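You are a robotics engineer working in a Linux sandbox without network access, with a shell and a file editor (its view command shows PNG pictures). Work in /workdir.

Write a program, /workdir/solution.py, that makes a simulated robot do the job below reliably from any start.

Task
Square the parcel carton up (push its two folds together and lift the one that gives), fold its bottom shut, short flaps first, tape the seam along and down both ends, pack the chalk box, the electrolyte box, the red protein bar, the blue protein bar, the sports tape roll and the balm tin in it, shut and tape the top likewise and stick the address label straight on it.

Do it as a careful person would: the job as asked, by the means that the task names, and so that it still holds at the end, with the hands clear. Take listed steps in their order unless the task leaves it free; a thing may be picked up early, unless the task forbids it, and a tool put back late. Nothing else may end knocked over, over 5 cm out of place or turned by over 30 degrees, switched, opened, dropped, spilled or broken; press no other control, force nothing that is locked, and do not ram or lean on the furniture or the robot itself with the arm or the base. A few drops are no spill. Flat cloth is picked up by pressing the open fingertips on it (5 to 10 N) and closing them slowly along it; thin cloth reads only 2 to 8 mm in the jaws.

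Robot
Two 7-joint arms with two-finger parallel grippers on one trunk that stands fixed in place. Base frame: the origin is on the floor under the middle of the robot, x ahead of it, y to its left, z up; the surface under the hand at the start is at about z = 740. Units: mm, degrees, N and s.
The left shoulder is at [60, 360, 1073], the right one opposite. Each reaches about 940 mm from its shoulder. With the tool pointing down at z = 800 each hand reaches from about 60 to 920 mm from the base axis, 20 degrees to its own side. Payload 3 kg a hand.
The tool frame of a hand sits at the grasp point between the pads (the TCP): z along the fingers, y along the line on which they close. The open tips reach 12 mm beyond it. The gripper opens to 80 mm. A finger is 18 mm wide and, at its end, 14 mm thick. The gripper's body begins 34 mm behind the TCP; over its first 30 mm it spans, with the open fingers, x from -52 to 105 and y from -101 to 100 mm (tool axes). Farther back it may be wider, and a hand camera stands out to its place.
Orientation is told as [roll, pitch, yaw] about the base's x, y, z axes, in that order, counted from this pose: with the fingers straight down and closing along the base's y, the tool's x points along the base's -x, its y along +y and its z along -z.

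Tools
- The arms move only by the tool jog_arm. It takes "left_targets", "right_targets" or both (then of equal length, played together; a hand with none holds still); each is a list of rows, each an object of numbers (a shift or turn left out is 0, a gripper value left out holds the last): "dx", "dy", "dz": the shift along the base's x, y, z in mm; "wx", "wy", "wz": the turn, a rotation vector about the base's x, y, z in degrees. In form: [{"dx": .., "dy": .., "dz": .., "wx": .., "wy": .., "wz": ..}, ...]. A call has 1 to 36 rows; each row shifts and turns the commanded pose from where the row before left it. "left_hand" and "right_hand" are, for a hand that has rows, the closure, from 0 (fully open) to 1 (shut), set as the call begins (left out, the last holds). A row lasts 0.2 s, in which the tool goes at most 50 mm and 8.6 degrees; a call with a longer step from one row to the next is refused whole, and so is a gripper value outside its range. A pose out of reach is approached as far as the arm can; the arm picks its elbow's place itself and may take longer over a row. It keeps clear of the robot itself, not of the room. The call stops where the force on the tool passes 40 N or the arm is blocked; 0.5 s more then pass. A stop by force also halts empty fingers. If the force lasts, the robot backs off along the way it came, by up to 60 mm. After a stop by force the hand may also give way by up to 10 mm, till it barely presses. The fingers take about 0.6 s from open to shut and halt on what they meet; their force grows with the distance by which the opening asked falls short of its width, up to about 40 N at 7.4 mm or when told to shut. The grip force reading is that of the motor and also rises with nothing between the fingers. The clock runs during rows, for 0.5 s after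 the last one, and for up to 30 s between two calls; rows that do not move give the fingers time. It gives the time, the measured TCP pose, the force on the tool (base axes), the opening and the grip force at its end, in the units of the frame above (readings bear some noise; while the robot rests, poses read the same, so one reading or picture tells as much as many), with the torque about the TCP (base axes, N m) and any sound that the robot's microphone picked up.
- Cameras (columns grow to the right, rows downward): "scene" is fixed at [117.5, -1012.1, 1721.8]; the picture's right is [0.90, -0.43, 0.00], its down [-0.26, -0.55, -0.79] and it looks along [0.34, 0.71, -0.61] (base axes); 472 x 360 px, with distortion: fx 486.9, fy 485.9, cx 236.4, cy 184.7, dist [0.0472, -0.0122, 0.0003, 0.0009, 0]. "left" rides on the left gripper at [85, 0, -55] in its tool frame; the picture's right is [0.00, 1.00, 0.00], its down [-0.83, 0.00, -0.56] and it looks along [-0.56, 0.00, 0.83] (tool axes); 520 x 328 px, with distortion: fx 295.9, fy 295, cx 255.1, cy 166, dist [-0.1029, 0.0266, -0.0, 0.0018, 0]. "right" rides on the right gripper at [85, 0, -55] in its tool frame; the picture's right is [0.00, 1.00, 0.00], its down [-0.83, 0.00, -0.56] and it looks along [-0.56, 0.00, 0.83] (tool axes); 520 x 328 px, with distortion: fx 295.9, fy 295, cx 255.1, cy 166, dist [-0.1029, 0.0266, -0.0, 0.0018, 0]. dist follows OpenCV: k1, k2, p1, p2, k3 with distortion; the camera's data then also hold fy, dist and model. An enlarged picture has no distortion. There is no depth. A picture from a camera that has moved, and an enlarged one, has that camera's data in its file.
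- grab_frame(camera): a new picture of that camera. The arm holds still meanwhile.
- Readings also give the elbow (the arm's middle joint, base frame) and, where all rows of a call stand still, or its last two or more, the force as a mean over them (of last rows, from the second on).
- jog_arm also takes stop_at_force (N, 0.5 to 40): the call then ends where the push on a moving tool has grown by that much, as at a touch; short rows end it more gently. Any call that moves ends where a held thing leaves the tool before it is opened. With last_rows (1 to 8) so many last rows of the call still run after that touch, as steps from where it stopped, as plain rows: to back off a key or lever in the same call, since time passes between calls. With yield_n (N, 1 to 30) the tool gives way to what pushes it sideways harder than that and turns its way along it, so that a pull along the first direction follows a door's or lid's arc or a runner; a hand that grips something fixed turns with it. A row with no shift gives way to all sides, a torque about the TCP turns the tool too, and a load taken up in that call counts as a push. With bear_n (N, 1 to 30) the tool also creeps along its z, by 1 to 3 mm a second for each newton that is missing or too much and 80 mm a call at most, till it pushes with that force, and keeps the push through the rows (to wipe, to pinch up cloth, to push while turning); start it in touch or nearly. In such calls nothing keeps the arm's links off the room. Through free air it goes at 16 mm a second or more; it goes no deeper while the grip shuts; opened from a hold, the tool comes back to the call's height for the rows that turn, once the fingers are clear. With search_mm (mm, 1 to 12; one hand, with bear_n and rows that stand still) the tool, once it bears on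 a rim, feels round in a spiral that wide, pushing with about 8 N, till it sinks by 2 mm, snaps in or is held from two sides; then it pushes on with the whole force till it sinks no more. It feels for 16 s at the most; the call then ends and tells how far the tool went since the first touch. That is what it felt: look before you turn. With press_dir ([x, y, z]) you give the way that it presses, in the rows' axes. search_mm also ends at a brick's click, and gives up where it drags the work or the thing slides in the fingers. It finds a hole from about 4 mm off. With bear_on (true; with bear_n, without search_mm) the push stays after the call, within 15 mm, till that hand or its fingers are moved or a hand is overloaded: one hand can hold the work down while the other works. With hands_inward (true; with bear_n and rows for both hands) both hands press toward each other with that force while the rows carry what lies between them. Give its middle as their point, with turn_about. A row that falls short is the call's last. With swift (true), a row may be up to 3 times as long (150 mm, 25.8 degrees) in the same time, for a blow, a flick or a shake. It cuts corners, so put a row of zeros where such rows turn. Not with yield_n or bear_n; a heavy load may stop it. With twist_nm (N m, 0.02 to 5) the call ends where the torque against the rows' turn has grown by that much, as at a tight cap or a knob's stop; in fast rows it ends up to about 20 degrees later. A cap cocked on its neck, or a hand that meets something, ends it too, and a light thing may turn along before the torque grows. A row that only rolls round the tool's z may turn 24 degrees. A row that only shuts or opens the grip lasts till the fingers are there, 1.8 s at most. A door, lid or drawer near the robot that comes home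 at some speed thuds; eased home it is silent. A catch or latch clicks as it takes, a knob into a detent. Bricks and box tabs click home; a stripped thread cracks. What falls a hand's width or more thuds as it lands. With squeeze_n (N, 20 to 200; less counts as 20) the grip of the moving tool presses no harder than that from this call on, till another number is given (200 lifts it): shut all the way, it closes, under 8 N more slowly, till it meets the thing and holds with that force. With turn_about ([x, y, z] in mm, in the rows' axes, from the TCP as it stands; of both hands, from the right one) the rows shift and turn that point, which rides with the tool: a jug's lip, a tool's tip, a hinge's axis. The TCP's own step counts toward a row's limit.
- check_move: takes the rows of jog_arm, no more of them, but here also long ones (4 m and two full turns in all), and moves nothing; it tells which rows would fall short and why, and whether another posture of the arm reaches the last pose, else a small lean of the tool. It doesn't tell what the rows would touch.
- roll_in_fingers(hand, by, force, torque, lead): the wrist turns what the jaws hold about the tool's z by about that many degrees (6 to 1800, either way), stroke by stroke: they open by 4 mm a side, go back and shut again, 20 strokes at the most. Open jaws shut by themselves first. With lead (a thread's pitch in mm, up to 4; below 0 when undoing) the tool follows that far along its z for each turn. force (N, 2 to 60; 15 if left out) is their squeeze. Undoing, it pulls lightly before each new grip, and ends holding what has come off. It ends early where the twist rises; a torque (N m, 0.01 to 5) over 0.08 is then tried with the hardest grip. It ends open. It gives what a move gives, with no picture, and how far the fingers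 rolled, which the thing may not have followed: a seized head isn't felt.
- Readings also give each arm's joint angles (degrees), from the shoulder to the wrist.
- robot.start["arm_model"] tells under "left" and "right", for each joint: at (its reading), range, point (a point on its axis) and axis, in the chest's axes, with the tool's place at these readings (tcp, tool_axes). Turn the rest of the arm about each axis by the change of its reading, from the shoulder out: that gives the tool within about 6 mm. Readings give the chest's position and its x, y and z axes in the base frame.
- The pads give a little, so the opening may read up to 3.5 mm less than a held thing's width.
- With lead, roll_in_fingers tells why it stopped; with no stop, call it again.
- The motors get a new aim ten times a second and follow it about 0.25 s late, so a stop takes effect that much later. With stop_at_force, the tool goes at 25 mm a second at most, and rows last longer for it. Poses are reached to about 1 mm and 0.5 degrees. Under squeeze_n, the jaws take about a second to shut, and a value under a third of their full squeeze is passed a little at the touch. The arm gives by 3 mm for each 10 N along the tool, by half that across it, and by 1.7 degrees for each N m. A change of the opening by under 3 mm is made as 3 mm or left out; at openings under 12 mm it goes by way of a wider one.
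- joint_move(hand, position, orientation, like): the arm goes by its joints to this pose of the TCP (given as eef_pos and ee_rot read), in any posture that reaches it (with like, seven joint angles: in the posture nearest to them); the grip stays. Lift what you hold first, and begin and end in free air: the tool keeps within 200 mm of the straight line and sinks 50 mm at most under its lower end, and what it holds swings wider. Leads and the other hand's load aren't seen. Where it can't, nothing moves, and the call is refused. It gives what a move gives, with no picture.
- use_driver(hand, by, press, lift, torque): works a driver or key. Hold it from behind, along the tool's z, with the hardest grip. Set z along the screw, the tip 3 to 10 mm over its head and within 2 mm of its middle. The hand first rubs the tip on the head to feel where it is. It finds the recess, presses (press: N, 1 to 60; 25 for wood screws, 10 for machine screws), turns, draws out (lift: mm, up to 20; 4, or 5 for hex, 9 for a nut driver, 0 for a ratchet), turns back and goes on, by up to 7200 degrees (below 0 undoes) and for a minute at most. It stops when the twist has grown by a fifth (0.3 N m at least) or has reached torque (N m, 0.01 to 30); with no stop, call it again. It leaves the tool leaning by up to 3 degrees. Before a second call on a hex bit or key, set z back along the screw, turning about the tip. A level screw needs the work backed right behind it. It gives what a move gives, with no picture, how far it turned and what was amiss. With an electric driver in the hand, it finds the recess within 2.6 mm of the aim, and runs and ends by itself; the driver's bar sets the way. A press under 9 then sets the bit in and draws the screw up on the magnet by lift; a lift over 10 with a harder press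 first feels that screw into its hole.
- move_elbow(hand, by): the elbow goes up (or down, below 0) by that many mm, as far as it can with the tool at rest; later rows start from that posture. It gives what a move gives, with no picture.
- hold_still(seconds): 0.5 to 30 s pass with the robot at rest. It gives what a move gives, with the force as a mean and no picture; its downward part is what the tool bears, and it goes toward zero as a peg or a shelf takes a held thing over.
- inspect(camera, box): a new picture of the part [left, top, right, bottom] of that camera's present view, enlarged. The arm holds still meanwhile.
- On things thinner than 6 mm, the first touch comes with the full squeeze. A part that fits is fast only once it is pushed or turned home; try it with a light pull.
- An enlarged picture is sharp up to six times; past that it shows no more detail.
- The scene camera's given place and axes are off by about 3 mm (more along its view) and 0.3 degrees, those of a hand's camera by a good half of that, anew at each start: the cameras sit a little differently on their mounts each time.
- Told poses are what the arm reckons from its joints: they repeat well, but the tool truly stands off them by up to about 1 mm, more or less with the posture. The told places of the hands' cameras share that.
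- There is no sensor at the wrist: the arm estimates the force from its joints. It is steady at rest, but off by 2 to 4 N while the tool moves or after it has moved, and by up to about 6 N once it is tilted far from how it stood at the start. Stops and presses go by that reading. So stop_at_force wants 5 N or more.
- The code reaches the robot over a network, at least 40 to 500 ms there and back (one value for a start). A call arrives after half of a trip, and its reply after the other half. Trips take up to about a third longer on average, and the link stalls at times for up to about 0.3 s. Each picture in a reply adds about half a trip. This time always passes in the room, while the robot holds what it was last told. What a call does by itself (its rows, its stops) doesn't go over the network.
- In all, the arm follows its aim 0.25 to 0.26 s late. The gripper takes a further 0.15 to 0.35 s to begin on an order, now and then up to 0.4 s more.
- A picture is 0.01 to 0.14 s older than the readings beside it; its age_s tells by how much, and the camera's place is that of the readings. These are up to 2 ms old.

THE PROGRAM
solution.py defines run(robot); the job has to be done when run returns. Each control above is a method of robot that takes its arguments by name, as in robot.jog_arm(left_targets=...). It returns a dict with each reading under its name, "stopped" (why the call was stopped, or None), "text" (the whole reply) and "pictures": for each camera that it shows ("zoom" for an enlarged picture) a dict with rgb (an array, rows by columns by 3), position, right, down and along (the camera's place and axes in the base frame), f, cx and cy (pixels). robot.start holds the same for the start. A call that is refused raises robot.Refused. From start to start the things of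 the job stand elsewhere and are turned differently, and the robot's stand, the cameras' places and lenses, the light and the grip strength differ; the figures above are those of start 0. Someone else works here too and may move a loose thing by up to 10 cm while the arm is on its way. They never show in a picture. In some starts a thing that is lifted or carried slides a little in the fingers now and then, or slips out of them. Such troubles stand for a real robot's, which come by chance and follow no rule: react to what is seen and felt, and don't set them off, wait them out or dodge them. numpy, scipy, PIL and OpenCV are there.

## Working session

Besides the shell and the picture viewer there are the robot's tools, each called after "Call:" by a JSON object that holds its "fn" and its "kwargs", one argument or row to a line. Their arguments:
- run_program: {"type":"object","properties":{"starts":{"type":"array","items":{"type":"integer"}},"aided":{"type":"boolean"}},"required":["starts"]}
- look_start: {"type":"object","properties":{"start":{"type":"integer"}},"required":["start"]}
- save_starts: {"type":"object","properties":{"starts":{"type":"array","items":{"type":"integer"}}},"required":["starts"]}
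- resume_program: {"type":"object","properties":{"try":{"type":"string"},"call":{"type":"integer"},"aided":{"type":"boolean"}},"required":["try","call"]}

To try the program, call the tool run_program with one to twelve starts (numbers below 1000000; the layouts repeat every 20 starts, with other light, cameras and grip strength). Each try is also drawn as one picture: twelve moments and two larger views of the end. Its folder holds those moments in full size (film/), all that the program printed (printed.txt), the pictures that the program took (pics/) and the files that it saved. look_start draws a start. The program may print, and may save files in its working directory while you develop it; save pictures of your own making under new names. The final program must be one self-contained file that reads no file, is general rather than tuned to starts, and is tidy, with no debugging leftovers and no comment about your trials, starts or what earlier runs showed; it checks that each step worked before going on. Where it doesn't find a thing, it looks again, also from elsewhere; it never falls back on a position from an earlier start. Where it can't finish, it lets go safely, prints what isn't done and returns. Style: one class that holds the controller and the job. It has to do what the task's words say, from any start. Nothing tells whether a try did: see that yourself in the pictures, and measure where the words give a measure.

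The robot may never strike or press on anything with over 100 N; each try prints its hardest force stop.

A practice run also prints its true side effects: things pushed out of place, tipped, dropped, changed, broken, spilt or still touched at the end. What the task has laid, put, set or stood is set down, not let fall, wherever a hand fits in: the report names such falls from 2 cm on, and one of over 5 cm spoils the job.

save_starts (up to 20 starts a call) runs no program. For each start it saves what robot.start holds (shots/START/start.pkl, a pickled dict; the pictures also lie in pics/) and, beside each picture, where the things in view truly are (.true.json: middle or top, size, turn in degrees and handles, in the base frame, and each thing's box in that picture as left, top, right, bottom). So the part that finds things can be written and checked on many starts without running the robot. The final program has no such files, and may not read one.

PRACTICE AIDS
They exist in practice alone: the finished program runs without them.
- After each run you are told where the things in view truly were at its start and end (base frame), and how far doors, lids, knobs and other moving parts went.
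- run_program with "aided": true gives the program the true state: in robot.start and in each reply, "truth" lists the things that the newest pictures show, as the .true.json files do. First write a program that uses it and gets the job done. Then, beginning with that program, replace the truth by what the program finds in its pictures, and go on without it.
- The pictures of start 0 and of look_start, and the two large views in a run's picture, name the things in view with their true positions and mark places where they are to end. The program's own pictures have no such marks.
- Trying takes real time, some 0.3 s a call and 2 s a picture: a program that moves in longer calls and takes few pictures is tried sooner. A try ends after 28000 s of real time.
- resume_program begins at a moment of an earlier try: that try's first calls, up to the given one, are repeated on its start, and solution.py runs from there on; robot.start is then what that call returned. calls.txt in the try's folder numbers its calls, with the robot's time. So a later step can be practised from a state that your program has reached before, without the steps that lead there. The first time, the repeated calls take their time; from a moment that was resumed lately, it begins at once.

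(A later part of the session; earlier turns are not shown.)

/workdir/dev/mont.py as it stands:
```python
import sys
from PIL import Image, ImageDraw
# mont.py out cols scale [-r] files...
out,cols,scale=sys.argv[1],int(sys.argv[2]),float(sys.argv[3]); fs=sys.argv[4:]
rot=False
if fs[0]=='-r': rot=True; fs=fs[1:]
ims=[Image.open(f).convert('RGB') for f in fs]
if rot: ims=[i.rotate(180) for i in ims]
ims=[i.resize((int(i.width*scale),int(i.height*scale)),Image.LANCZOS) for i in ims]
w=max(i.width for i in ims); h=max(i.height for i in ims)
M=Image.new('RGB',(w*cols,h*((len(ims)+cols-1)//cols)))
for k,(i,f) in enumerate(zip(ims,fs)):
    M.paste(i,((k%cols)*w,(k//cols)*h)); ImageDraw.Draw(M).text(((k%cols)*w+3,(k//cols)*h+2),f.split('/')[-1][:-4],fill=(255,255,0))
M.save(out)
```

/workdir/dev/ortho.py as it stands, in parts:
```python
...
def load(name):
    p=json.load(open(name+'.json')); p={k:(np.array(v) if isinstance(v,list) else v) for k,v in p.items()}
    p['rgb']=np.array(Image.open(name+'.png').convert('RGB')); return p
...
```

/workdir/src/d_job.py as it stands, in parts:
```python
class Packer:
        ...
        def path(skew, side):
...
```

Call:
{"fn": "run_program", "kwargs": {
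  "starts": [235,236,237,238,239,240,241,242,243,244,245,246]
}}

```text
start 235: the program ran to its end; ended at 1422 s after 616 calls; force stops 0; side effects: none; picture: runs/103_start235/film.png
truly, at the start (base frame, mm): parcel carton middle [551.0, -26.0, 742.0], turned -58.0 degrees; chalk box middle [803.0, 107.0, 757.0], turned -80.0 degrees; parcel carton inside top [513.0, -50.0, 828.0], turned -58.0 degrees; electrolyte box middle [591.0, 251.0, 753.0], turned 12.0 degrees; red protein bar middle [687.0, 169.0, 749.0], turned -88.0 degrees; blue protein bar middle [665.0, 428.0, 749.0], turned -173.0 degrees; sports tape roll middle [441.0, 266.0, 752.0], turned 55.0 degrees; balm tin middle [491.0, 371.0, 751.0], turned 150.0 degrees; address label middle [545.0, -510.0, 815.0], turned -111.0 degrees; parcel carton back bottom flap middle [561.0, -220.0, 752.0], turned to 0.0 degrees (shut 90.0, open 0.0); parcel carton back wall middle [641.0, -171.0, 752.0], turned to 178.0 degrees (shut 90.0, open 0.0); parcel carton right bottom flap middle [583.0, -248.0, 745.0], turned to -0.0 degrees (shut 90.0, open 0.0); parcel carton left top flap middle [609.0, 51.0, 749.0], turned to 0.0 degrees (shut 90.0, open 0.0); red tape gun middle [673.0, -353.0, 769.0], turned 3.0 degrees; parcel carton front top flap middle [631.0, 23.0, 742.0], turned to 0.0 degrees (shut 90.0, open 0.0); parcel carton back top flap middle [720.0, -122.0, 752.0], turned to 0.0 degrees (shut 90.0, open 0.0)
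truly, at the end (base frame, mm): parcel carton middle [612.0, -9.0, 792.0], turned -61.0 degrees; address label middle [495.0, -71.0, 845.0], turned 28.0 degrees
truly, parts that move: parcel carton back bottom flap turns from 90 (shut) to 0 (open) degrees: 0 at the start, -2.7 to 90.3 on the way, 90 at the end; parcel carton back wall turns from 90 (shut) to 0 (open) degrees: 178 at the start, 46.8 to 178 on the way, 90.1 at the end; parcel carton right bottom flap turns from 90 (shut) to 0 (open) degrees: -0 at the start, -0 to 119.4 on the way, 89.7 at the end; parcel carton left top flap turns from 90 (shut) to 0 (open) degrees: 0 at the start, 0 to 119.7 on the way, 89.9 at the end; parcel carton front top flap turns from 90 (shut) to 0 (open) degrees: 0 at the start, -2.9 to 90.3 on the way, 90.2 at the end; parcel carton back top flap turns from 90 (shut) to 0 (open) degrees: 0 at the start, -2.8 to 90.3 on the way, 90.2 at the end; parcel carton left wall turns from 90 (shut) to 0 (open) degrees: 2 at the start, 2 to 133.2 on the way, 89.9 at the end; parcel carton left bottom flap turns from 90 (shut) to 0 (open) degrees: 0 at the start, 0 to 120.1 on the way, 89.7 at the end
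The parcel is packed, taped and labelled.

start 236: the program ran to its end; ended at 1342 s after 636 calls; force stops 0; side effects: none; picture: runs/103_start236/film.png
truly, at the start (base frame, mm): parcel carton middle [488.0, 65.0, 742.0], turned -90.0 degrees; chalk box middle [370.0, 416.0, 757.0], turned 121.0 degrees; parcel carton inside top [443.0, 65.0, 828.0], turned -90.0 degrees; electrolyte box middle [720.0, 254.0, 753.0], turned 173.0 degrees; red protein bar middle [347.0, 294.0, 749.0], turned 64.0 degrees; blue protein bar middle [645.0, 397.0, 749.0], turned 117.0 degrees; sports tape roll middle [460.0, 467.0, 752.0], turned -81.0 degrees; balm tin middle [559.0, 424.0, 751.0], turned 13.0 degrees; address label middle [563.0, -465.0, 815.0], turned -90.0 degrees; parcel carton back bottom flap middle [394.0, -105.0, 752.0], turned to 0.0 degrees (shut 90.0, open 0.0); parcel carton back wall middle [488.0, -105.0, 752.0], turned to 178.0 degrees (shut 90.0, open 0.0); parcel carton right bottom flap middle [398.0, -140.0, 745.0], turned to -0.0 degrees (shut 90.0, open 0.0); parcel carton front bottom flap middle [394.0, 65.0, 742.0], turned to 0.0 degrees (shut 90.0, open 0.0); parcel carton left bottom flap middle [398.0, 100.0, 749.0], turned to 0.0 degrees (shut 90.0, open 0.0); parcel carton left wall middle [488.0, 100.0, 749.0], turned to 2.0 degrees (shut 90.0, open 0.0); parcel carton back top flap middle [582.0, -105.0, 752.0], turned to 0.0 degrees (shut 90.0, open 0.0)
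truly, at the end (base frame, mm): parcel carton middle [604.0, 13.0, 792.0], turned -63.0 degrees; address label middle [487.0, -47.0, 845.0], turned 27.0 degrees
truly, parts that move: parcel carton back bottom flap turns from 90 (shut) to 0 (open) degrees: 0 at the start, -1.7 to 90.3 on the way, 90 at the end; parcel carton back wall turns from 90 (shut) to 0 (open) degrees: 178 at the start, 46.4 to 178 on the way, 90.1 at the end; parcel carton right bottom flap turns from 90 (shut) to 0 (open) degrees: -0 at the start, -0.4 to 119.8 on the way, 89.7 at the end; parcel carton front bottom flap turns from 90 (shut) to 0 (open) degrees: 0 at the start, -2.1 to 90.3 on the way, 90 at the end; parcel carton left bottom flap turns from 90 (shut) to 0 (open) degrees: 0 at the start, -0.5 to 120.2 on the way, 89.7 at the end; parcel carton left wall turns from 90 (shut) to 0 (open) degrees: 2 at the start, 2 to 133.6 on the way, 89.9 at the end; parcel carton back top flap turns from 90 (shut) to 0 (open) degrees: 0 at the start, -2.7 to 90.3 on the way, 90.2 at the end; parcel carton right wall turns from 90 (shut) to 0 (open) degrees: 2 at the start, 2 to 133.6 on the way, 89.9 at the end
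The parcel is packed, taped and labelled.

start 237: the program ran to its end; ended at 1160 s after 601 calls; force stops 0; side effects: none; picture: runs/103_start237/film.png
truly, at the start (base frame, mm): parcel carton middle [537.0, 99.0, 742.0], turned -93.0 degrees; chalk box middle [700.0, 521.0, 757.0], turned 96.0 degrees; parcel carton inside top [492.0, 101.0, 828.0], turned -93.0 degrees; electrolyte box middle [640.0, 416.0, 753.0], turned 168.0 degrees; red protein bar middle [500.0, 342.0, 749.0], turned -165.0 degrees; blue protein bar middle [442.0, 434.0, 749.0], turned -62.0 degrees; sports tape roll middle [656.0, 265.0, 752.0], turned -57.0 degrees; balm tin middle [532.0, 481.0, 751.0], turned 86.0 degrees; address label middle [645.0, -463.0, 815.0], turned -73.0 degrees; parcel carton back wall middle [527.0, -71.0, 752.0], turned to 178.0 degrees (shut 90.0, open 0.0); parcel carton back bottom flap middle [433.0, -65.0, 752.0], turned to 0.0 degrees (shut 90.0, open 0.0); parcel carton right wall middle [525.0, -106.0, 745.0], turned to 2.0 degrees (shut 90.0, open 0.0); parcel carton back top flap middle [620.0, -76.0, 752.0], turned to 0.0 degrees (shut 90.0, open 0.0); parcel carton right bottom flap middle [435.0, -101.0, 745.0], turned to -0.0 degrees (shut 90.0, open 0.0); parcel carton right top flap middle [614.0, -111.0, 745.0], turned to -0.0 degrees (shut 90.0, open 0.0); parcel carton left wall middle [539.0, 134.0, 749.0], turned to 2.0 degrees (shut 90.0, open 0.0)
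truly, at the end (base frame, mm): parcel carton middle [621.0, 12.0, 792.0], turned -62.0 degrees; address label middle [507.0, -52.0, 845.0], turned 28.0 degrees
truly, parts that move: parcel carton back wall turns from 90 (shut) to 0 (open) degrees: 178 at the start, 46.6 to 178 on the way, 90.2 at the end; parcel carton back bottom flap turns from 90 (shut) to 0 (open) degrees: 0 at the start, -2.1 to 90.3 on the way, 90 at the end; parcel carton right wall turns from 90 (shut) to 0 (open) degrees: 2 at the start, 2 to 133.4 on the way, 89.8 at the end; parcel carton back top flap turns from 90 (shut) to 0 (open) degrees: 0 at the start, -2.4 to 90.3 on the way, 90.2 at the end; parcel carton right bottom flap turns from 90 (shut) to 0 (open) degrees: -0 at the start, -0.2 to 120.2 on the way, 89.7 at the end; parcel carton right top flap turns from 90 (shut) to 0 (open) degrees: -0 at the start, -0 to 120.7 on the way, 89.9 at the end; parcel carton left wall turns from 90 (shut) to 0 (open) degrees: 2 at the start, 2 to 133.4 on the way, 89.8 at the end; parcel carton left top flap turns from 90 (shut) to 0 (open) degrees: 0 at the start, 0 to 119.4 on the way, 89.9 at the end
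The parcel is packed, taped and labelled.

start 238: the program ran to its end; ended at 1298 s after 623 calls; force stops 0; side effects: none; picture: runs/103_start238/film.png
truly, at the start (base frame, mm): parcel carton middle [532.0, 140.0, 742.0], turned -83.0 degrees; chalk box middle [754.0, 201.0, 757.0], turned 104.0 degrees; parcel carton inside top [487.0, 135.0, 828.0], turned -83.0 degrees; electrolyte box middle [747.0, 309.0, 753.0], turned 172.0 degrees; red protein bar middle [758.0, 43.0, 749.0], turned 81.0 degrees; blue protein bar middle [461.0, 391.0, 749.0], turned 127.0 degrees; sports tape roll middle [568.0, 330.0, 752.0], turned -148.0 degrees; balm tin middle [664.0, 422.0, 751.0], turned -153.0 degrees; address label middle [691.0, -513.0, 815.0], turned -107.0 degrees; red tape gun middle [593.0, -247.0, 769.0], turned 7.0 degrees; parcel carton back top flap middle [644.0, -18.0, 752.0], turned to 0.0 degrees (shut 90.0, open 0.0); parcel carton right wall middle [555.0, -64.0, 745.0], turned to 2.0 degrees (shut 90.0, open 0.0); parcel carton back wall middle [551.0, -29.0, 752.0], turned to 178.0 degrees (shut 90.0, open 0.0); leaflet middle [931.0, -73.0, 873.0], turned -91.0 degrees; parcel carton right bottom flap middle [466.0, -74.0, 745.0], turned to -0.0 degrees (shut 90.0, open 0.0); parcel carton left bottom flap middle [438.0, 165.0, 749.0], turned to 0.0 degrees (shut 90.0, open 0.0)
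truly, at the end (base frame, mm): parcel carton middle [611.0, -9.0, 792.0], turned -63.0 degrees; chalk box middle [575.0, -25.0, 761.0], turned -152.0 degrees; electrolyte box middle [499.0, -64.0, 757.0], turned 28.0 degrees; blue protein bar middle [498.0, -65.0, 798.0], turned 28.0 degrees; sports tape roll middle [573.0, -28.0, 790.0], turned -116.0 degrees; balm tin middle [773.0, -121.0, 766.0], turned 13.0 degrees; address label middle [691.0, -513.0, 815.0], turned -107.0 degrees; parcel carton left top flap middle [478.0, 60.0, 882.0], turned to 0.0 degrees (shut 90.0, open 0.0); parcel carton right top flap middle [588.0, -157.0, 882.0], turned to -0.0 degrees (shut 90.0, open 0.0); parcel carton back top flap middle [456.0, -87.0, 886.0], turned to 1.1 degrees (shut 90.0, open 0.0)
truly, parts that move: parcel carton back top flap turns from 90 (shut) to 0 (open) degrees: 0 at the start, 0 to 1.8 on the way, 1.1 at the end; parcel carton right wall turns from 90 (shut) to 0 (open) degrees: 2 at the start, 2 to 133.6 on the way, 89.9 at the end; parcel carton back wall turns from 90 (shut) to 0 (open) degrees: 178 at the start, 46.4 to 178 on the way, 90.1 at the end; parcel carton right bottom flap turns from 90 (shut) to 0 (open) degrees: -0 at the start, -0.6 to 119.4 on the way, 89.9 at the end; parcel carton left bottom flap turns from 90 (shut) to 0 (open) degrees: 0 at the start, -0.8 to 120.6 on the way, 89.9 at the end; parcel carton right top flap turns from 90 (shut) to 0 (open) degrees: -0 at the start, -0 to -0 on the way, -0 at the end; parcel carton back bottom flap turns from 90 (shut) to 0 (open) degrees: 0 at the start, -2.2 to 90.3 on the way, 90.2 at the end; parcel carton front top flap turns from 90 (shut) to 0 (open) degrees: 0 at the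 start, -0.9 to 0.4 on the way, -0.3 at the end
Trouble in trying to pack the balm tin: stopped (left hand): the held thing left the tool; the commanded pose is now the measured one
Trouble in trying to pack the balm tin: the balm tin is not to be found
Trouble in trying to pack the balm tin: the balm tin is not to be found
Trouble in trying to pack the balm tin: the balm tin is not to be found
Not done: pack the balm tin, fold the top shut, tape the top, take the label, stick the label on, put the tape gun back.

start 239: the program ran to its end; ended at 1532 s after 667 calls; force stops 0; side effects: none; picture: runs/103_start239/film.png
truly, at the start (base frame, mm): parcel carton middle [531.0, 112.0, 742.0], turned -79.0 degrees; chalk box middle [748.0, 205.0, 757.0], turned -147.0 degrees; parcel carton inside top [487.0, 103.0, 828.0], turned -79.0 degrees; electrolyte box middle [423.0, 409.0, 753.0], turned 93.0 degrees; red protein bar middle [402.0, 268.0, 749.0], turned -124.0 degrees; blue protein bar middle [639.0, 383.0, 749.0], turned -178.0 degrees; sports tape roll middle [336.0, 393.0, 752.0], turned -133.0 degrees; balm tin middle [533.0, 442.0, 751.0], turned 87.0 degrees; address label middle [656.0, -490.0, 815.0], turned -85.0 degrees; parcel carton back bottom flap middle [473.0, -73.0, 752.0], turned to 0.0 degrees (shut 90.0, open 0.0); parcel carton back wall middle [565.0, -54.0, 752.0], turned to 178.0 degrees (shut 90.0, open 0.0); parcel carton right bottom flap middle [484.0, -107.0, 745.0], turned to -0.0 degrees (shut 90.0, open 0.0); parcel carton right wall middle [572.0, -89.0, 745.0], turned to 2.0 degrees (shut 90.0, open 0.0); parcel carton front bottom flap middle [439.0, 94.0, 742.0], turned to 0.0 degrees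 (shut 90.0, open 0.0); parcel carton back top flap middle [657.0, -36.0, 752.0], turned to 0.0 degrees (shut 90.0, open 0.0); parcel carton left bottom flap middle [436.0, 129.0, 749.0], turned to 0.0 degrees (shut 90.0, open 0.0)
truly, at the end (base frame, mm): parcel carton middle [578.0, 7.0, 792.0], turned -63.0 degrees; address label middle [466.0, -53.0, 845.0], turned 28.0 degrees
truly, parts that move: parcel carton back bottom flap turns from 90 (shut) to 0 (open) degrees: 0 at the start, -2.1 to 90.3 on the way, 90 at the end; parcel carton back wall turns from 90 (shut) to 0 (open) degrees: 178 at the start, 46.5 to 178 on the way, 90.2 at the end; parcel carton right bottom flap turns from 90 (shut) to 0 (open) degrees: -0 at the start, -0.3 to 119.4 on the way, 89.7 at the end; parcel carton right wall turns from 90 (shut) to 0 (open) degrees: 2 at the start, 2 to 133.5 on the way, 89.8 at the end; parcel carton front bottom flap turns from 90 (shut) to 0 (open) degrees: 0 at the start, -2.3 to 90.3 on the way, 90 at the end; parcel carton back top flap turns from 90 (shut) to 0 (open) degrees: 0 at the start, -3.1 to 90.3 on the way, 90.2 at the end; parcel carton left bottom flap turns from 90 (shut) to 0 (open) degrees: 0 at the start, -0.4 to 120.5 on the way, 89.7 at the end; parcel carton left wall turns from 90 (shut) to 0 (open) degrees: 2 at the start, 2 to 133.5 on the way, 89.8 at the end
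Trouble in trying to pack the blue protein bar: stopped (left hand): the held thing left the tool; the commanded pose is now the measured one
Trouble in trying to tape the top: stopped in row 4 (right hand): the held thing left the tool; the commanded pose is now the measured one
The parcel is packed, taped and labelled.

start 240: the program ran to its end; ended at 1356 s after 617 calls; force stops 0; side effects: none; picture: runs/103_start240/film.png
truly, at the start (base frame, mm): parcel carton middle [511.0, 104.0, 742.0], turned -73.0 degrees; chalk box middle [691.0, 191.0, 757.0], turned -91.0 degrees; parcel carton inside top [469.0, 90.0, 828.0], turned -73.0 degrees; electrolyte box middle [543.0, 334.0, 753.0], turned 51.0 degrees; red protein bar middle [706.0, 300.0, 749.0], turned -167.0 degrees; blue protein bar middle [786.0, 417.0, 749.0], turned -5.0 degrees; sports tape roll middle [580.0, 469.0, 752.0], turned 17.0 degrees; balm tin middle [642.0, 392.0, 751.0], turned 94.0 degrees; address label middle [665.0, -468.0, 815.0], turned -75.0 degrees; parcel carton back wall middle [562.0, -59.0, 752.0], turned to 178.0 degrees (shut 90.0, open 0.0); parcel carton back top flap middle [651.0, -31.0, 752.0], turned to 0.0 degrees (shut 90.0, open 0.0); parcel carton right wall middle [572.0, -92.0, 745.0], turned to 2.0 degrees (shut 90.0, open 0.0); parcel carton right top flap middle [658.0, -66.0, 745.0], turned to -0.0 degrees (shut 90.0, open 0.0); parcel carton back bottom flap middle [472.0, -86.0, 752.0], turned to 0.0 degrees (shut 90.0, open 0.0); parcel carton right bottom flap middle [486.0, -119.0, 745.0], turned to -0.0 degrees (shut 90.0, open 0.0); parcel carton front top flap middle [601.0, 131.0, 742.0], turned to 0.0 degrees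 (shut 90.0, open 0.0)
truly, at the end (base frame, mm): parcel carton middle [646.0, 61.0, 792.0], turned -62.0 degrees; address label middle [532.0, 0.0, 845.0], turned 28.0 degrees; parcel carton left top flap middle [533.0, 91.0, 839.0], turned to 89.9 degrees (shut 90.0, open 0.0)
truly, parts that move: parcel carton back wall turns from 90 (shut) to 0 (open) degrees: 178 at the start, 46.9 to 178 on the way, 90 at the end; parcel carton back top flap turns from 90 (shut) to 0 (open) degrees: 0 at the start, -2.6 to 90.3 on the way, 90.2 at the end; parcel carton right wall turns from 90 (shut) to 0 (open) degrees: 2 at the start, 2 to 133.1 on the way, 90 at the end; parcel carton right top flap turns from 90 (shut) to 0 (open) degrees: -0 at the start, -0 to 120.1 on the way, 89.9 at the end; parcel carton back bottom flap turns from 90 (shut) to 0 (open) degrees: 0 at the start, -2.4 to 90.3 on the way, 90 at the end; parcel carton right bottom flap turns from 90 (shut) to 0 (open) degrees: -0 at the start, -0.4 to 119.9 on the way, 89.7 at the end; parcel carton front top flap turns from 90 (shut) to 0 (open) degrees: 0 at the start, -1.8 to 90.3 on the way, 90.2 at the end; parcel carton left wall turns from 90 (shut) to 0 (open) degrees: 2 at the start, 2 to 133.1 on the way, 90 at the end
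The parcel is packed, taped and labelled.

start 241: the program ran to its end; ended at 1330 s after 732 calls; force stops 0; side effects: none; picture: runs/103_start241/film.png
truly, at the start (base frame, mm): parcel carton middle [546.0, 3.0, 742.0], turned -90.0 degrees; chalk box middle [511.0, 180.0, 757.0], turned -9.0 degrees; parcel carton inside top [501.0, 3.0, 828.0], turned -90.0 degrees; electrolyte box middle [708.0, 193.0, 753.0], turned 92.0 degrees; red protein bar middle [404.0, 189.0, 749.0], turned 68.0 degrees; blue protein bar middle [753.0, 55.0, 749.0], turned 24.0 degrees; sports tape roll middle [513.0, 303.0, 752.0], turned 113.0 degrees; balm tin middle [510.0, 398.0, 751.0], turned 117.0 degrees; address label middle [661.0, -542.0, 815.0], turned -101.0 degrees; parcel carton back wall middle [545.0, -167.0, 752.0], turned to 178.0 degrees (shut 90.0, open 0.0); parcel carton back bottom flap middle [451.0, -166.0, 752.0], turned to 0.0 degrees (shut 90.0, open 0.0); parcel carton right wall middle [545.0, -202.0, 745.0], turned to 2.0 degrees (shut 90.0, open 0.0); parcel carton right bottom flap middle [455.0, -202.0, 745.0], turned to -0.0 degrees (shut 90.0, open 0.0); parcel carton back top flap middle [639.0, -167.0, 752.0], turned to 0.0 degrees (shut 90.0, open 0.0); red tape gun middle [530.0, -363.0, 769.0], turned -13.0 degrees; parcel carton front bottom flap middle [452.0, 3.0, 742.0], turned to 0.0 degrees (shut 90.0, open 0.0)
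truly, at the end (base frame, mm): parcel carton middle [607.0, -8.0, 792.0], turned -61.0 degrees; address label middle [491.0, -72.0, 845.0], turned 27.0 degrees
truly, parts that move: parcel carton back wall turns from 90 (shut) to 0 (open) degrees: 178 at the start, 46.7 to 178 on the way, 90.1 at the end; parcel carton back bottom flap turns from 90 (shut) to 0 (open) degrees: 0 at the start, -2.6 to 90.3 on the way, 90 at the end; parcel carton right wall turns from 90 (shut) to 0 (open) degrees: 2 at the start, 2 to 133.3 on the way, 89.9 at the end; parcel carton right bottom flap turns from 90 (shut) to 0 (open) degrees: -0 at the start, -0.3 to 120.7 on the way, 89.7 at the end; parcel carton back top flap turns from 90 (shut) to 0 (open) degrees: 0 at the start, -3.3 to 90.3 on the way, 90.2 at the end; parcel carton front bottom flap turns from 90 (shut) to 0 (open) degrees: 0 at the start, -1.9 to 90.3 on the way, 90 at the end; parcel carton left bottom flap turns from 90 (shut) to 0 (open) degrees: 0 at the start, -0.5 to 119.9 on the way, 89.7 at the end; parcel carton left wall turns from 90 (shut) to 0 (open) degrees: 2 at the start, 2 to 133.3 on the way, 89.9 at the end
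Trouble in trying to tape the bottom: stopped in row 1 (right hand): the held thing left the tool; the commanded pose is now the measured one
The parcel is packed, taped and labelled.

start 242: the program ran to its end; ended at 1165 s after 596 calls; force stops 0; side effects: none; picture: runs/103_start242/film.png
truly, at the start (base frame, mm): parcel carton middle [638.0, 65.0, 742.0], turned -90.0 degrees; chalk box middle [781.0, 230.0, 757.0], turned -137.0 degrees; parcel carton inside top [593.0, 65.0, 828.0], turned -90.0 degrees; electrolyte box middle [664.0, 394.0, 753.0], turned -116.0 degrees; red protein bar middle [500.0, 233.0, 749.0], turned -135.0 degrees; blue protein bar middle [462.0, 345.0, 749.0], turned 85.0 degrees; sports tape roll middle [777.0, 352.0, 752.0], turned -139.0 degrees; balm tin middle [608.0, 276.0, 751.0], turned 174.0 degrees; address label middle [713.0, -465.0, 815.0], turned -90.0 degrees; parcel carton back bottom flap middle [544.0, -105.0, 752.0], turned to 0.0 degrees (shut 90.0, open 0.0); parcel carton right bottom flap middle [548.0, -140.0, 745.0], turned to -0.0 degrees (shut 90.0, open 0.0); parcel carton front bottom flap middle [544.0, 65.0, 742.0], turned to 0.0 degrees (shut 90.0, open 0.0); parcel carton back wall middle [638.0, -105.0, 752.0], turned to 178.0 degrees (shut 90.0, open 0.0); parcel carton left bottom flap middle [548.0, 100.0, 749.0], turned to 0.0 degrees (shut 90.0, open 0.0); parcel carton right wall middle [638.0, -140.0, 745.0], turned to 2.0 degrees (shut 90.0, open 0.0); parcel carton left wall middle [638.0, 100.0, 749.0], turned to 2.0 degrees (shut 90.0, open 0.0)
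truly, at the end (base frame, mm): parcel carton middle [670.0, 21.0, 792.0], turned -61.0 degrees; address label middle [555.0, -42.0, 845.0], turned 28.0 degrees
truly, parts that move: parcel carton back bottom flap turns from 90 (shut) to 0 (open) degrees: 0 at the start, -2.2 to 90.3 on the way, 90 at the end; parcel carton right bottom flap turns from 90 (shut) to 0 (open) degrees: -0 at the start, -0 to 120.3 on the way, 89.7 at the end; parcel carton front bottom flap turns from 90 (shut) to 0 (open) degrees: 0 at the start, -2.3 to 90.3 on the way, 90 at the end; parcel carton back wall turns from 90 (shut) to 0 (open) degrees: 178 at the start, 47.5 to 178 on the way, 90.1 at the end; parcel carton left bottom flap turns from 90 (shut) to 0 (open) degrees: 0 at the start, 0 to 120.5 on the way, 89.7 at the end; parcel carton right wall turns from 90 (shut) to 0 (open) degrees: 2 at the start, 2 to 132.5 on the way, 89.9 at the end; parcel carton left wall turns from 90 (shut) to 0 (open) degrees: 2 at the start, 2 to 132.5 on the way, 89.9 at the end; parcel carton back top flap turns from 90 (shut) to 0 (open) degrees: 0 at the start, -2.5 to 90.3 on the way, 90.2 at the end
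The parcel is packed, taped and labelled.

start 243: the program ran to its end; ended at 1395 s after 648 calls; force stops 0; side effects: none; picture: runs/103_start243/film.png
truly, at the start (base frame, mm): parcel carton middle [602.0, 20.0, 742.0], turned -81.0 degrees; chalk box middle [758.0, 235.0, 757.0], turned 157.0 degrees; parcel carton inside top [558.0, 13.0, 828.0], turned -81.0 degrees; electrolyte box middle [404.0, 171.0, 753.0], turned -87.0 degrees; red protein bar middle [363.0, 53.0, 749.0], turned -101.0 degrees; blue protein bar middle [512.0, 212.0, 749.0], turned 79.0 degrees; sports tape roll middle [477.0, 374.0, 752.0], turned 87.0 degrees; balm tin middle [560.0, 391.0, 751.0], turned 105.0 degrees; address label middle [640.0, -514.0, 815.0], turned -85.0 degrees; parcel carton back wall middle [628.0, -148.0, 752.0], turned to 178.0 degrees (shut 90.0, open 0.0); parcel carton back top flap middle [721.0, -134.0, 752.0], turned to 0.0 degrees (shut 90.0, open 0.0); parcel carton back bottom flap middle [535.0, -162.0, 752.0], turned to 0.0 degrees (shut 90.0, open 0.0); leaflet middle [878.0, -144.0, 873.0], turned -84.0 degrees; red tape gun middle [586.0, -333.0, 769.0], turned -7.0 degrees; parcel carton front top flap middle [695.0, 34.0, 742.0], turned to 0.0 degrees (shut 90.0, open 0.0); parcel carton left wall middle [596.0, 55.0, 749.0], turned to 2.0 degrees (shut 90.0, open 0.0)
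truly, at the end (base frame, mm): parcel carton middle [612.0, -6.0, 792.0], turned -62.0 degrees; address label middle [500.0, -69.0, 845.0], turned 29.0 degrees
truly, parts that move: parcel carton back wall turns from 90 (shut) to 0 (open) degrees: 178 at the start, 46.7 to 178 on the way, 90.1 at the end; parcel carton back top flap turns from 90 (shut) to 0 (open) degrees: 0 at the start, -2.3 to 90.3 on the way, 90.2 at the end; parcel carton back bottom flap turns from 90 (shut) to 0 (open) degrees: 0 at the start, -2 to 90.3 on the way, 90 at the end; parcel carton front top flap turns from 90 (shut) to 0 (open) degrees: 0 at the start, -1.5 to 90.3 on the way, 90.2 at the end; parcel carton left wall turns from 90 (shut) to 0 (open) degrees: 2 at the start, 2 to 133.3 on the way, 89.9 at the end; parcel carton left bottom flap turns from 90 (shut) to 0 (open) degrees: 0 at the start, -0.5 to 120.1 on the way, 89.7 at the end; parcel carton front bottom flap turns from 90 (shut) to 0 (open) degrees: 0 at the start, -2 to 90.3 on the way, 90 at the end; parcel carton right bottom flap turns from 90 (shut) to 0 (open) degrees: -0 at the start, -0.5 to 120.3 on the way, 89.7 at the end
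Trouble in trying to pack the red protein bar: the hand has no room at the red protein bar
The parcel is packed, taped and labelled.

start 244: the program ran to its end; ended at 1271 s after 616 calls; force stops 0; side effects: none; picture: runs/103_start244/film.png
truly, at the start (base frame, mm): parcel carton middle [488.0, 65.0, 742.0], turned -90.0 degrees; chalk box middle [519.0, 475.0, 757.0], turned 150.0 degrees; parcel carton inside top [443.0, 65.0, 828.0], turned -90.0 degrees; electrolyte box middle [626.0, 402.0, 753.0], turned -99.0 degrees; red protein bar middle [570.0, 239.0, 749.0], turned -102.0 degrees; blue protein bar middle [410.0, 431.0, 749.0], turned -109.0 degrees; sports tape roll middle [677.0, 268.0, 752.0], turned -38.0 degrees; balm tin middle [513.0, 369.0, 751.0], turned -104.0 degrees; address label middle [563.0, -465.0, 815.0], turned -90.0 degrees; parcel carton back wall middle [488.0, -105.0, 752.0], turned to 178.0 degrees (shut 90.0, open 0.0); parcel carton back top flap middle [582.0, -105.0, 752.0], turned to 0.0 degrees (shut 90.0, open 0.0); parcel carton right wall middle [488.0, -140.0, 745.0], turned to 2.0 degrees (shut 90.0, open 0.0); parcel carton back bottom flap middle [394.0, -105.0, 752.0], turned to 0.0 degrees (shut 90.0, open 0.0); parcel carton right bottom flap middle [398.0, -140.0, 745.0], turned to -0.0 degrees (shut 90.0, open 0.0); red tape gun middle [487.0, -306.0, 769.0], turned 2.0 degrees; parcel carton front top flap middle [582.0, 65.0, 742.0], turned to 0.0 degrees (shut 90.0, open 0.0)
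truly, at the end (base frame, mm): parcel carton middle [611.0, 18.0, 792.0], turned -61.0 degrees; address label middle [509.0, -52.0, 845.0], turned 34.0 degrees
truly, parts that move: parcel carton back wall turns from 90 (shut) to 0 (open) degrees: 178 at the start, 46.6 to 178 on the way, 90.5 at the end; parcel carton back top flap turns from 90 (shut) to 0 (open) degrees: 0 at the start, -3.3 to 90.3 on the way, 90.2 at the end; parcel carton right wall turns from 90 (shut) to 0 (open) degrees: 2 at the start, 2 to 133.4 on the way, 89.5 at the end; parcel carton back bottom flap turns from 90 (shut) to 0 (open) degrees: 0 at the start, -2.6 to 90.3 on the way, 90 at the end; parcel carton right bottom flap turns from 90 (shut) to 0 (open) degrees: -0 at the start, -0.3 to 120.3 on the way, 89.7 at the end; parcel carton front top flap turns from 90 (shut) to 0 (open) degrees: 0 at the start, -1.5 to 90.3 on the way, 90.2 at the end; parcel carton right top flap turns from 90 (shut) to 0 (open) degrees: -0 at the start, -0 to 120.6 on the way, 90 at the end; parcel carton front bottom flap turns from 90 (shut) to 0 (open) degrees: 0 at the start, -2.1 to 90.3 on the way, 90 at the end
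The parcel is packed, taped and labelled.

start 245: the program ran to its end; ended at 1366 s after 595 calls; force stops 0; side effects: none; picture: runs/103_start245/film.png
truly, at the start (base frame, mm): parcel carton middle [620.0, 30.0, 742.0], turned -96.0 degrees; chalk box middle [808.0, 212.0, 757.0], turned 80.0 degrees; parcel carton inside top [575.0, 35.0, 828.0], turned -96.0 degrees; electrolyte box middle [538.0, 422.0, 753.0], turned -69.0 degrees; red protein bar middle [535.0, 228.0, 749.0], turned 115.0 degrees; blue protein bar middle [708.0, 267.0, 749.0], turned -101.0 degrees; sports tape roll middle [645.0, 424.0, 752.0], turned -83.0 degrees; balm tin middle [727.0, 390.0, 751.0], turned 159.0 degrees; address label middle [633.0, -514.0, 815.0], turned -107.0 degrees; parcel carton back bottom flap middle [508.0, -129.0, 752.0], turned to 0.0 degrees (shut 90.0, open 0.0); parcel carton front bottom flap middle [526.0, 40.0, 742.0], turned to 0.0 degrees (shut 90.0, open 0.0); parcel carton back wall middle [602.0, -139.0, 752.0], turned to 178.0 degrees (shut 90.0, open 0.0); parcel carton left bottom flap middle [534.0, 74.0, 749.0], turned to 0.0 degrees (shut 90.0, open 0.0); parcel carton left wall middle [623.0, 65.0, 749.0], turned to 2.0 degrees (shut 90.0, open 0.0); parcel carton back top flap middle [695.0, -149.0, 752.0], turned to 0.0 degrees (shut 90.0, open 0.0); parcel carton front top flap middle [713.0, 20.0, 742.0], turned to 0.0 degrees (shut 90.0, open 0.0)
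truly, at the end (base frame, mm): parcel carton middle [667.0, 10.0, 792.0], turned -62.0 degrees; address label middle [553.0, -55.0, 845.0], turned 28.0 degrees
truly, parts that move: parcel carton back bottom flap turns from 90 (shut) to 0 (open) degrees: 0 at the start, -2 to 90.3 on the way, 90 at the end; parcel carton front bottom flap turns from 90 (shut) to 0 (open) degrees: 0 at the start, -2 to 90.3 on the way, 90 at the end; parcel carton back wall turns from 90 (shut) to 0 (open) degrees: 178 at the start, 47.2 to 178 on the way, 90.1 at the end; parcel carton left bottom flap turns from 90 (shut) to 0 (open) degrees: 0 at the start, 0 to 120.1 on the way, 89.7 at the end; parcel carton left wall turns from 90 (shut) to 0 (open) degrees: 2 at the start, 2 to 132.8 on the way, 89.9 at the end; parcel carton back top flap turns from 90 (shut) to 0 (open) degrees: 0 at the start, -2.1 to 90.3 on the way, 90.2 at the end; parcel carton front top flap turns from 90 (shut) to 0 (open) degrees: 0 at the start, -2.7 to 90.3 on the way, 90.2 at the end; parcel carton right wall turns from 90 (shut) to 0 (open) degrees: 2 at the start, 2 to 132.8 on the way, 89.9 at the end
The parcel is packed, taped and labelled.

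start 246: the program ran to its end; ended at 1289 s after 640 calls; force stops 0; side effects: none; picture: runs/103_start246/film.png
truly, at the start (base frame, mm): parcel carton middle [438.0, 65.0, 742.0], turned -90.0 degrees; chalk box middle [661.0, 186.0, 757.0], turned 110.0 degrees; parcel carton inside top [393.0, 65.0, 828.0], turned -90.0 degrees; electrolyte box middle [588.0, 417.0, 753.0], turned 66.0 degrees; red protein bar middle [304.0, 367.0, 749.0], turned 71.0 degrees; blue protein bar middle [439.0, 227.0, 749.0], turned 19.0 degrees; sports tape roll middle [598.0, 275.0, 752.0], turned 23.0 degrees; balm tin middle [440.0, 392.0, 751.0], turned -114.0 degrees; leaflet middle [807.0, -25.0, 873.0], turned -90.0 degrees; parcel carton back top flap middle [532.0, -105.0, 752.0], turned to 0.0 degrees (shut 90.0, open 0.0); parcel carton front top flap middle [532.0, 65.0, 742.0], turned to 0.0 degrees (shut 90.0, open 0.0); parcel carton left top flap middle [528.0, 100.0, 749.0], turned to 0.0 degrees (shut 90.0, open 0.0); parcel carton left wall middle [438.0, 100.0, 749.0], turned to 2.0 degrees (shut 90.0, open 0.0); parcel carton back wall middle [438.0, -105.0, 752.0], turned to 178.0 degrees (shut 90.0, open 0.0); parcel carton left bottom flap middle [348.0, 100.0, 749.0], turned to 0.0 degrees (shut 90.0, open 0.0); parcel carton front bottom flap middle [344.0, 65.0, 742.0], turned to 0.0 degrees (shut 90.0, open 0.0)
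truly, at the end (base frame, mm): parcel carton middle [555.0, -8.0, 792.0], turned -63.0 degrees; address label middle [440.0, -68.0, 845.0], turned 27.0 degrees
truly, parts that move: parcel carton back top flap turns from 90 (shut) to 0 (open) degrees: 0 at the start, -2.3 to 90.3 on the way, 90.2 at the end; parcel carton front top flap turns from 90 (shut) to 0 (open) degrees: 0 at the start, -2.2 to 90.3 on the way, 90.2 at the end; parcel carton left top flap turns from 90 (shut) to 0 (open) degrees: 0 at the start, 0 to 120.1 on the way, 90 at the end; parcel carton left wall turns from 90 (shut) to 0 (open) degrees: 2 at the start, 2 to 132.4 on the way, 89.8 at the end; parcel carton back wall turns from 90 (shut) to 0 (open) degrees: 178 at the start, 47.6 to 178 on the way, 90.2 at the end; parcel carton left bottom flap turns from 90 (shut) to 0 (open) degrees: 0 at the start, -0.1 to 120.8 on the way, 89.7 at the end; parcel carton front bottom flap turns from 90 (shut) to 0 (open) degrees: 0 at the start, -2.8 to 90.3 on the way, 90 at the end; parcel carton right top flap turns from 90 (shut) to 0 (open) degrees: -0 at the start, -0 to 120.3 on the way, 90 at the end
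The parcel is packed, taped and labelled.
```

```bash
cd /workdir; python3 dev/tails101.py 103 $(seq 235 246) | sed 's/q=0\.[0-9]* //g'; python3 dev/mont.py chk/s244.png 3 1.2 $(ls runs/103_start244/pics/*.png | sort -t/ -k4 -n | tail -6); python3 - <<'E'
import json,glob,os,numpy as np
fs=sorted(glob.glob('/workdir/runs/103_start238/pics/*.json'),key=lambda f:int(os.path.basename(f).split('_')[0]))[-42:-24]
for f in fs:
    d=json.load(open(f)); p=np.array([773,-121,766])-d['position']; z=p@d['along']
    print(os.path.basename(f)[:-5],np.round(d['position']),'tin px',round(d['cx']+d['f']*(p@d['right'])/z),round(d['cy']+d['f']*(p@d['down'])/z))
E
```

```text
235 off=[0. 0. 2.] tails=[67, 65] | off=[2. 1. 1.] tails=[99, 99]
236 off=[0. 2. 1.] tails=[61, 62] | off=[1. 1. 1.] tails=[99, 99]
237 off=[1. 1. 0.] tails=[64, 60] | off=[ 1. -0.  2.] tails=[99, 99]
238 off=[1. 1. 1.] tails=[62, 62]
239 off=[-0.  4.  2.] tails=[63, 65] | off=[-0.  3.  1.] tails=[99, 99]
240 off=[ 1. -1.  1.] tails=[62, 65] | off=[1. 0. 0.] tails=[99, 99]
241 off=[1. 1. 1.] tails=[64, 62] | off=[1. 2. 1.] tails=[99, 99]
242 off=[1. 2. 1.] tails=[62, 62] | off=[0. 2. 0.] tails=[99, 99]
243 off=[0. 2. 2.] tails=[62, 59] | off=[1. 1. 2.] tails=[99, 99]
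244 off=[-1.  4.  1.] tails=[64, 63] | off=[-0.  1.  1.] tails=[99, 99]
245 off=[1. 3. 0.] tails=[63, 61] | off=[1. 3. 1.] tails=[99, 99]
246 off=[1. 2. 1.] tails=[65, 64] | off=[2. 1. 1.] tails=[99, 99]
521_left [ 518.  422. 1218.] tin px -62 230
525_left [567. 421. 923.] tin px -369 198
528_left [568. 420. 839.] tin px -552 297
544_left [ 517.  -57. 1190.] tin px 136 286
548_left [ 520.  276. 1217.] tin px 23 228
551_left [ 525.  330. 1216.] tin px -10 222
554_left [ 405.  329. 1237.] tin px -10 357
557_left [ 603.  329. 1191.] tin px -40 145
560_left [ 527.  100. 1216.] tin px 126 222
563_left [ 406.  100. 1238.] tin px 125 356
566_left [ 603.   99. 1190.] tin px 112 145
569_left [ 528.  519. 1215.] tin px -120 223
573_left [ 406.  520. 1238.] tin px -121 358
576_left [ 602.  520. 1190.] tin px -162 144
579_left [ 526.  -82. 1217.] tin px 230 223
582_left [ 405.  -80. 1238.] tin px 231 356
590_left [ 516.  -57. 1189.] tin px 136 285
594_left [ 520.  275. 1218.] tin px 24 229
```

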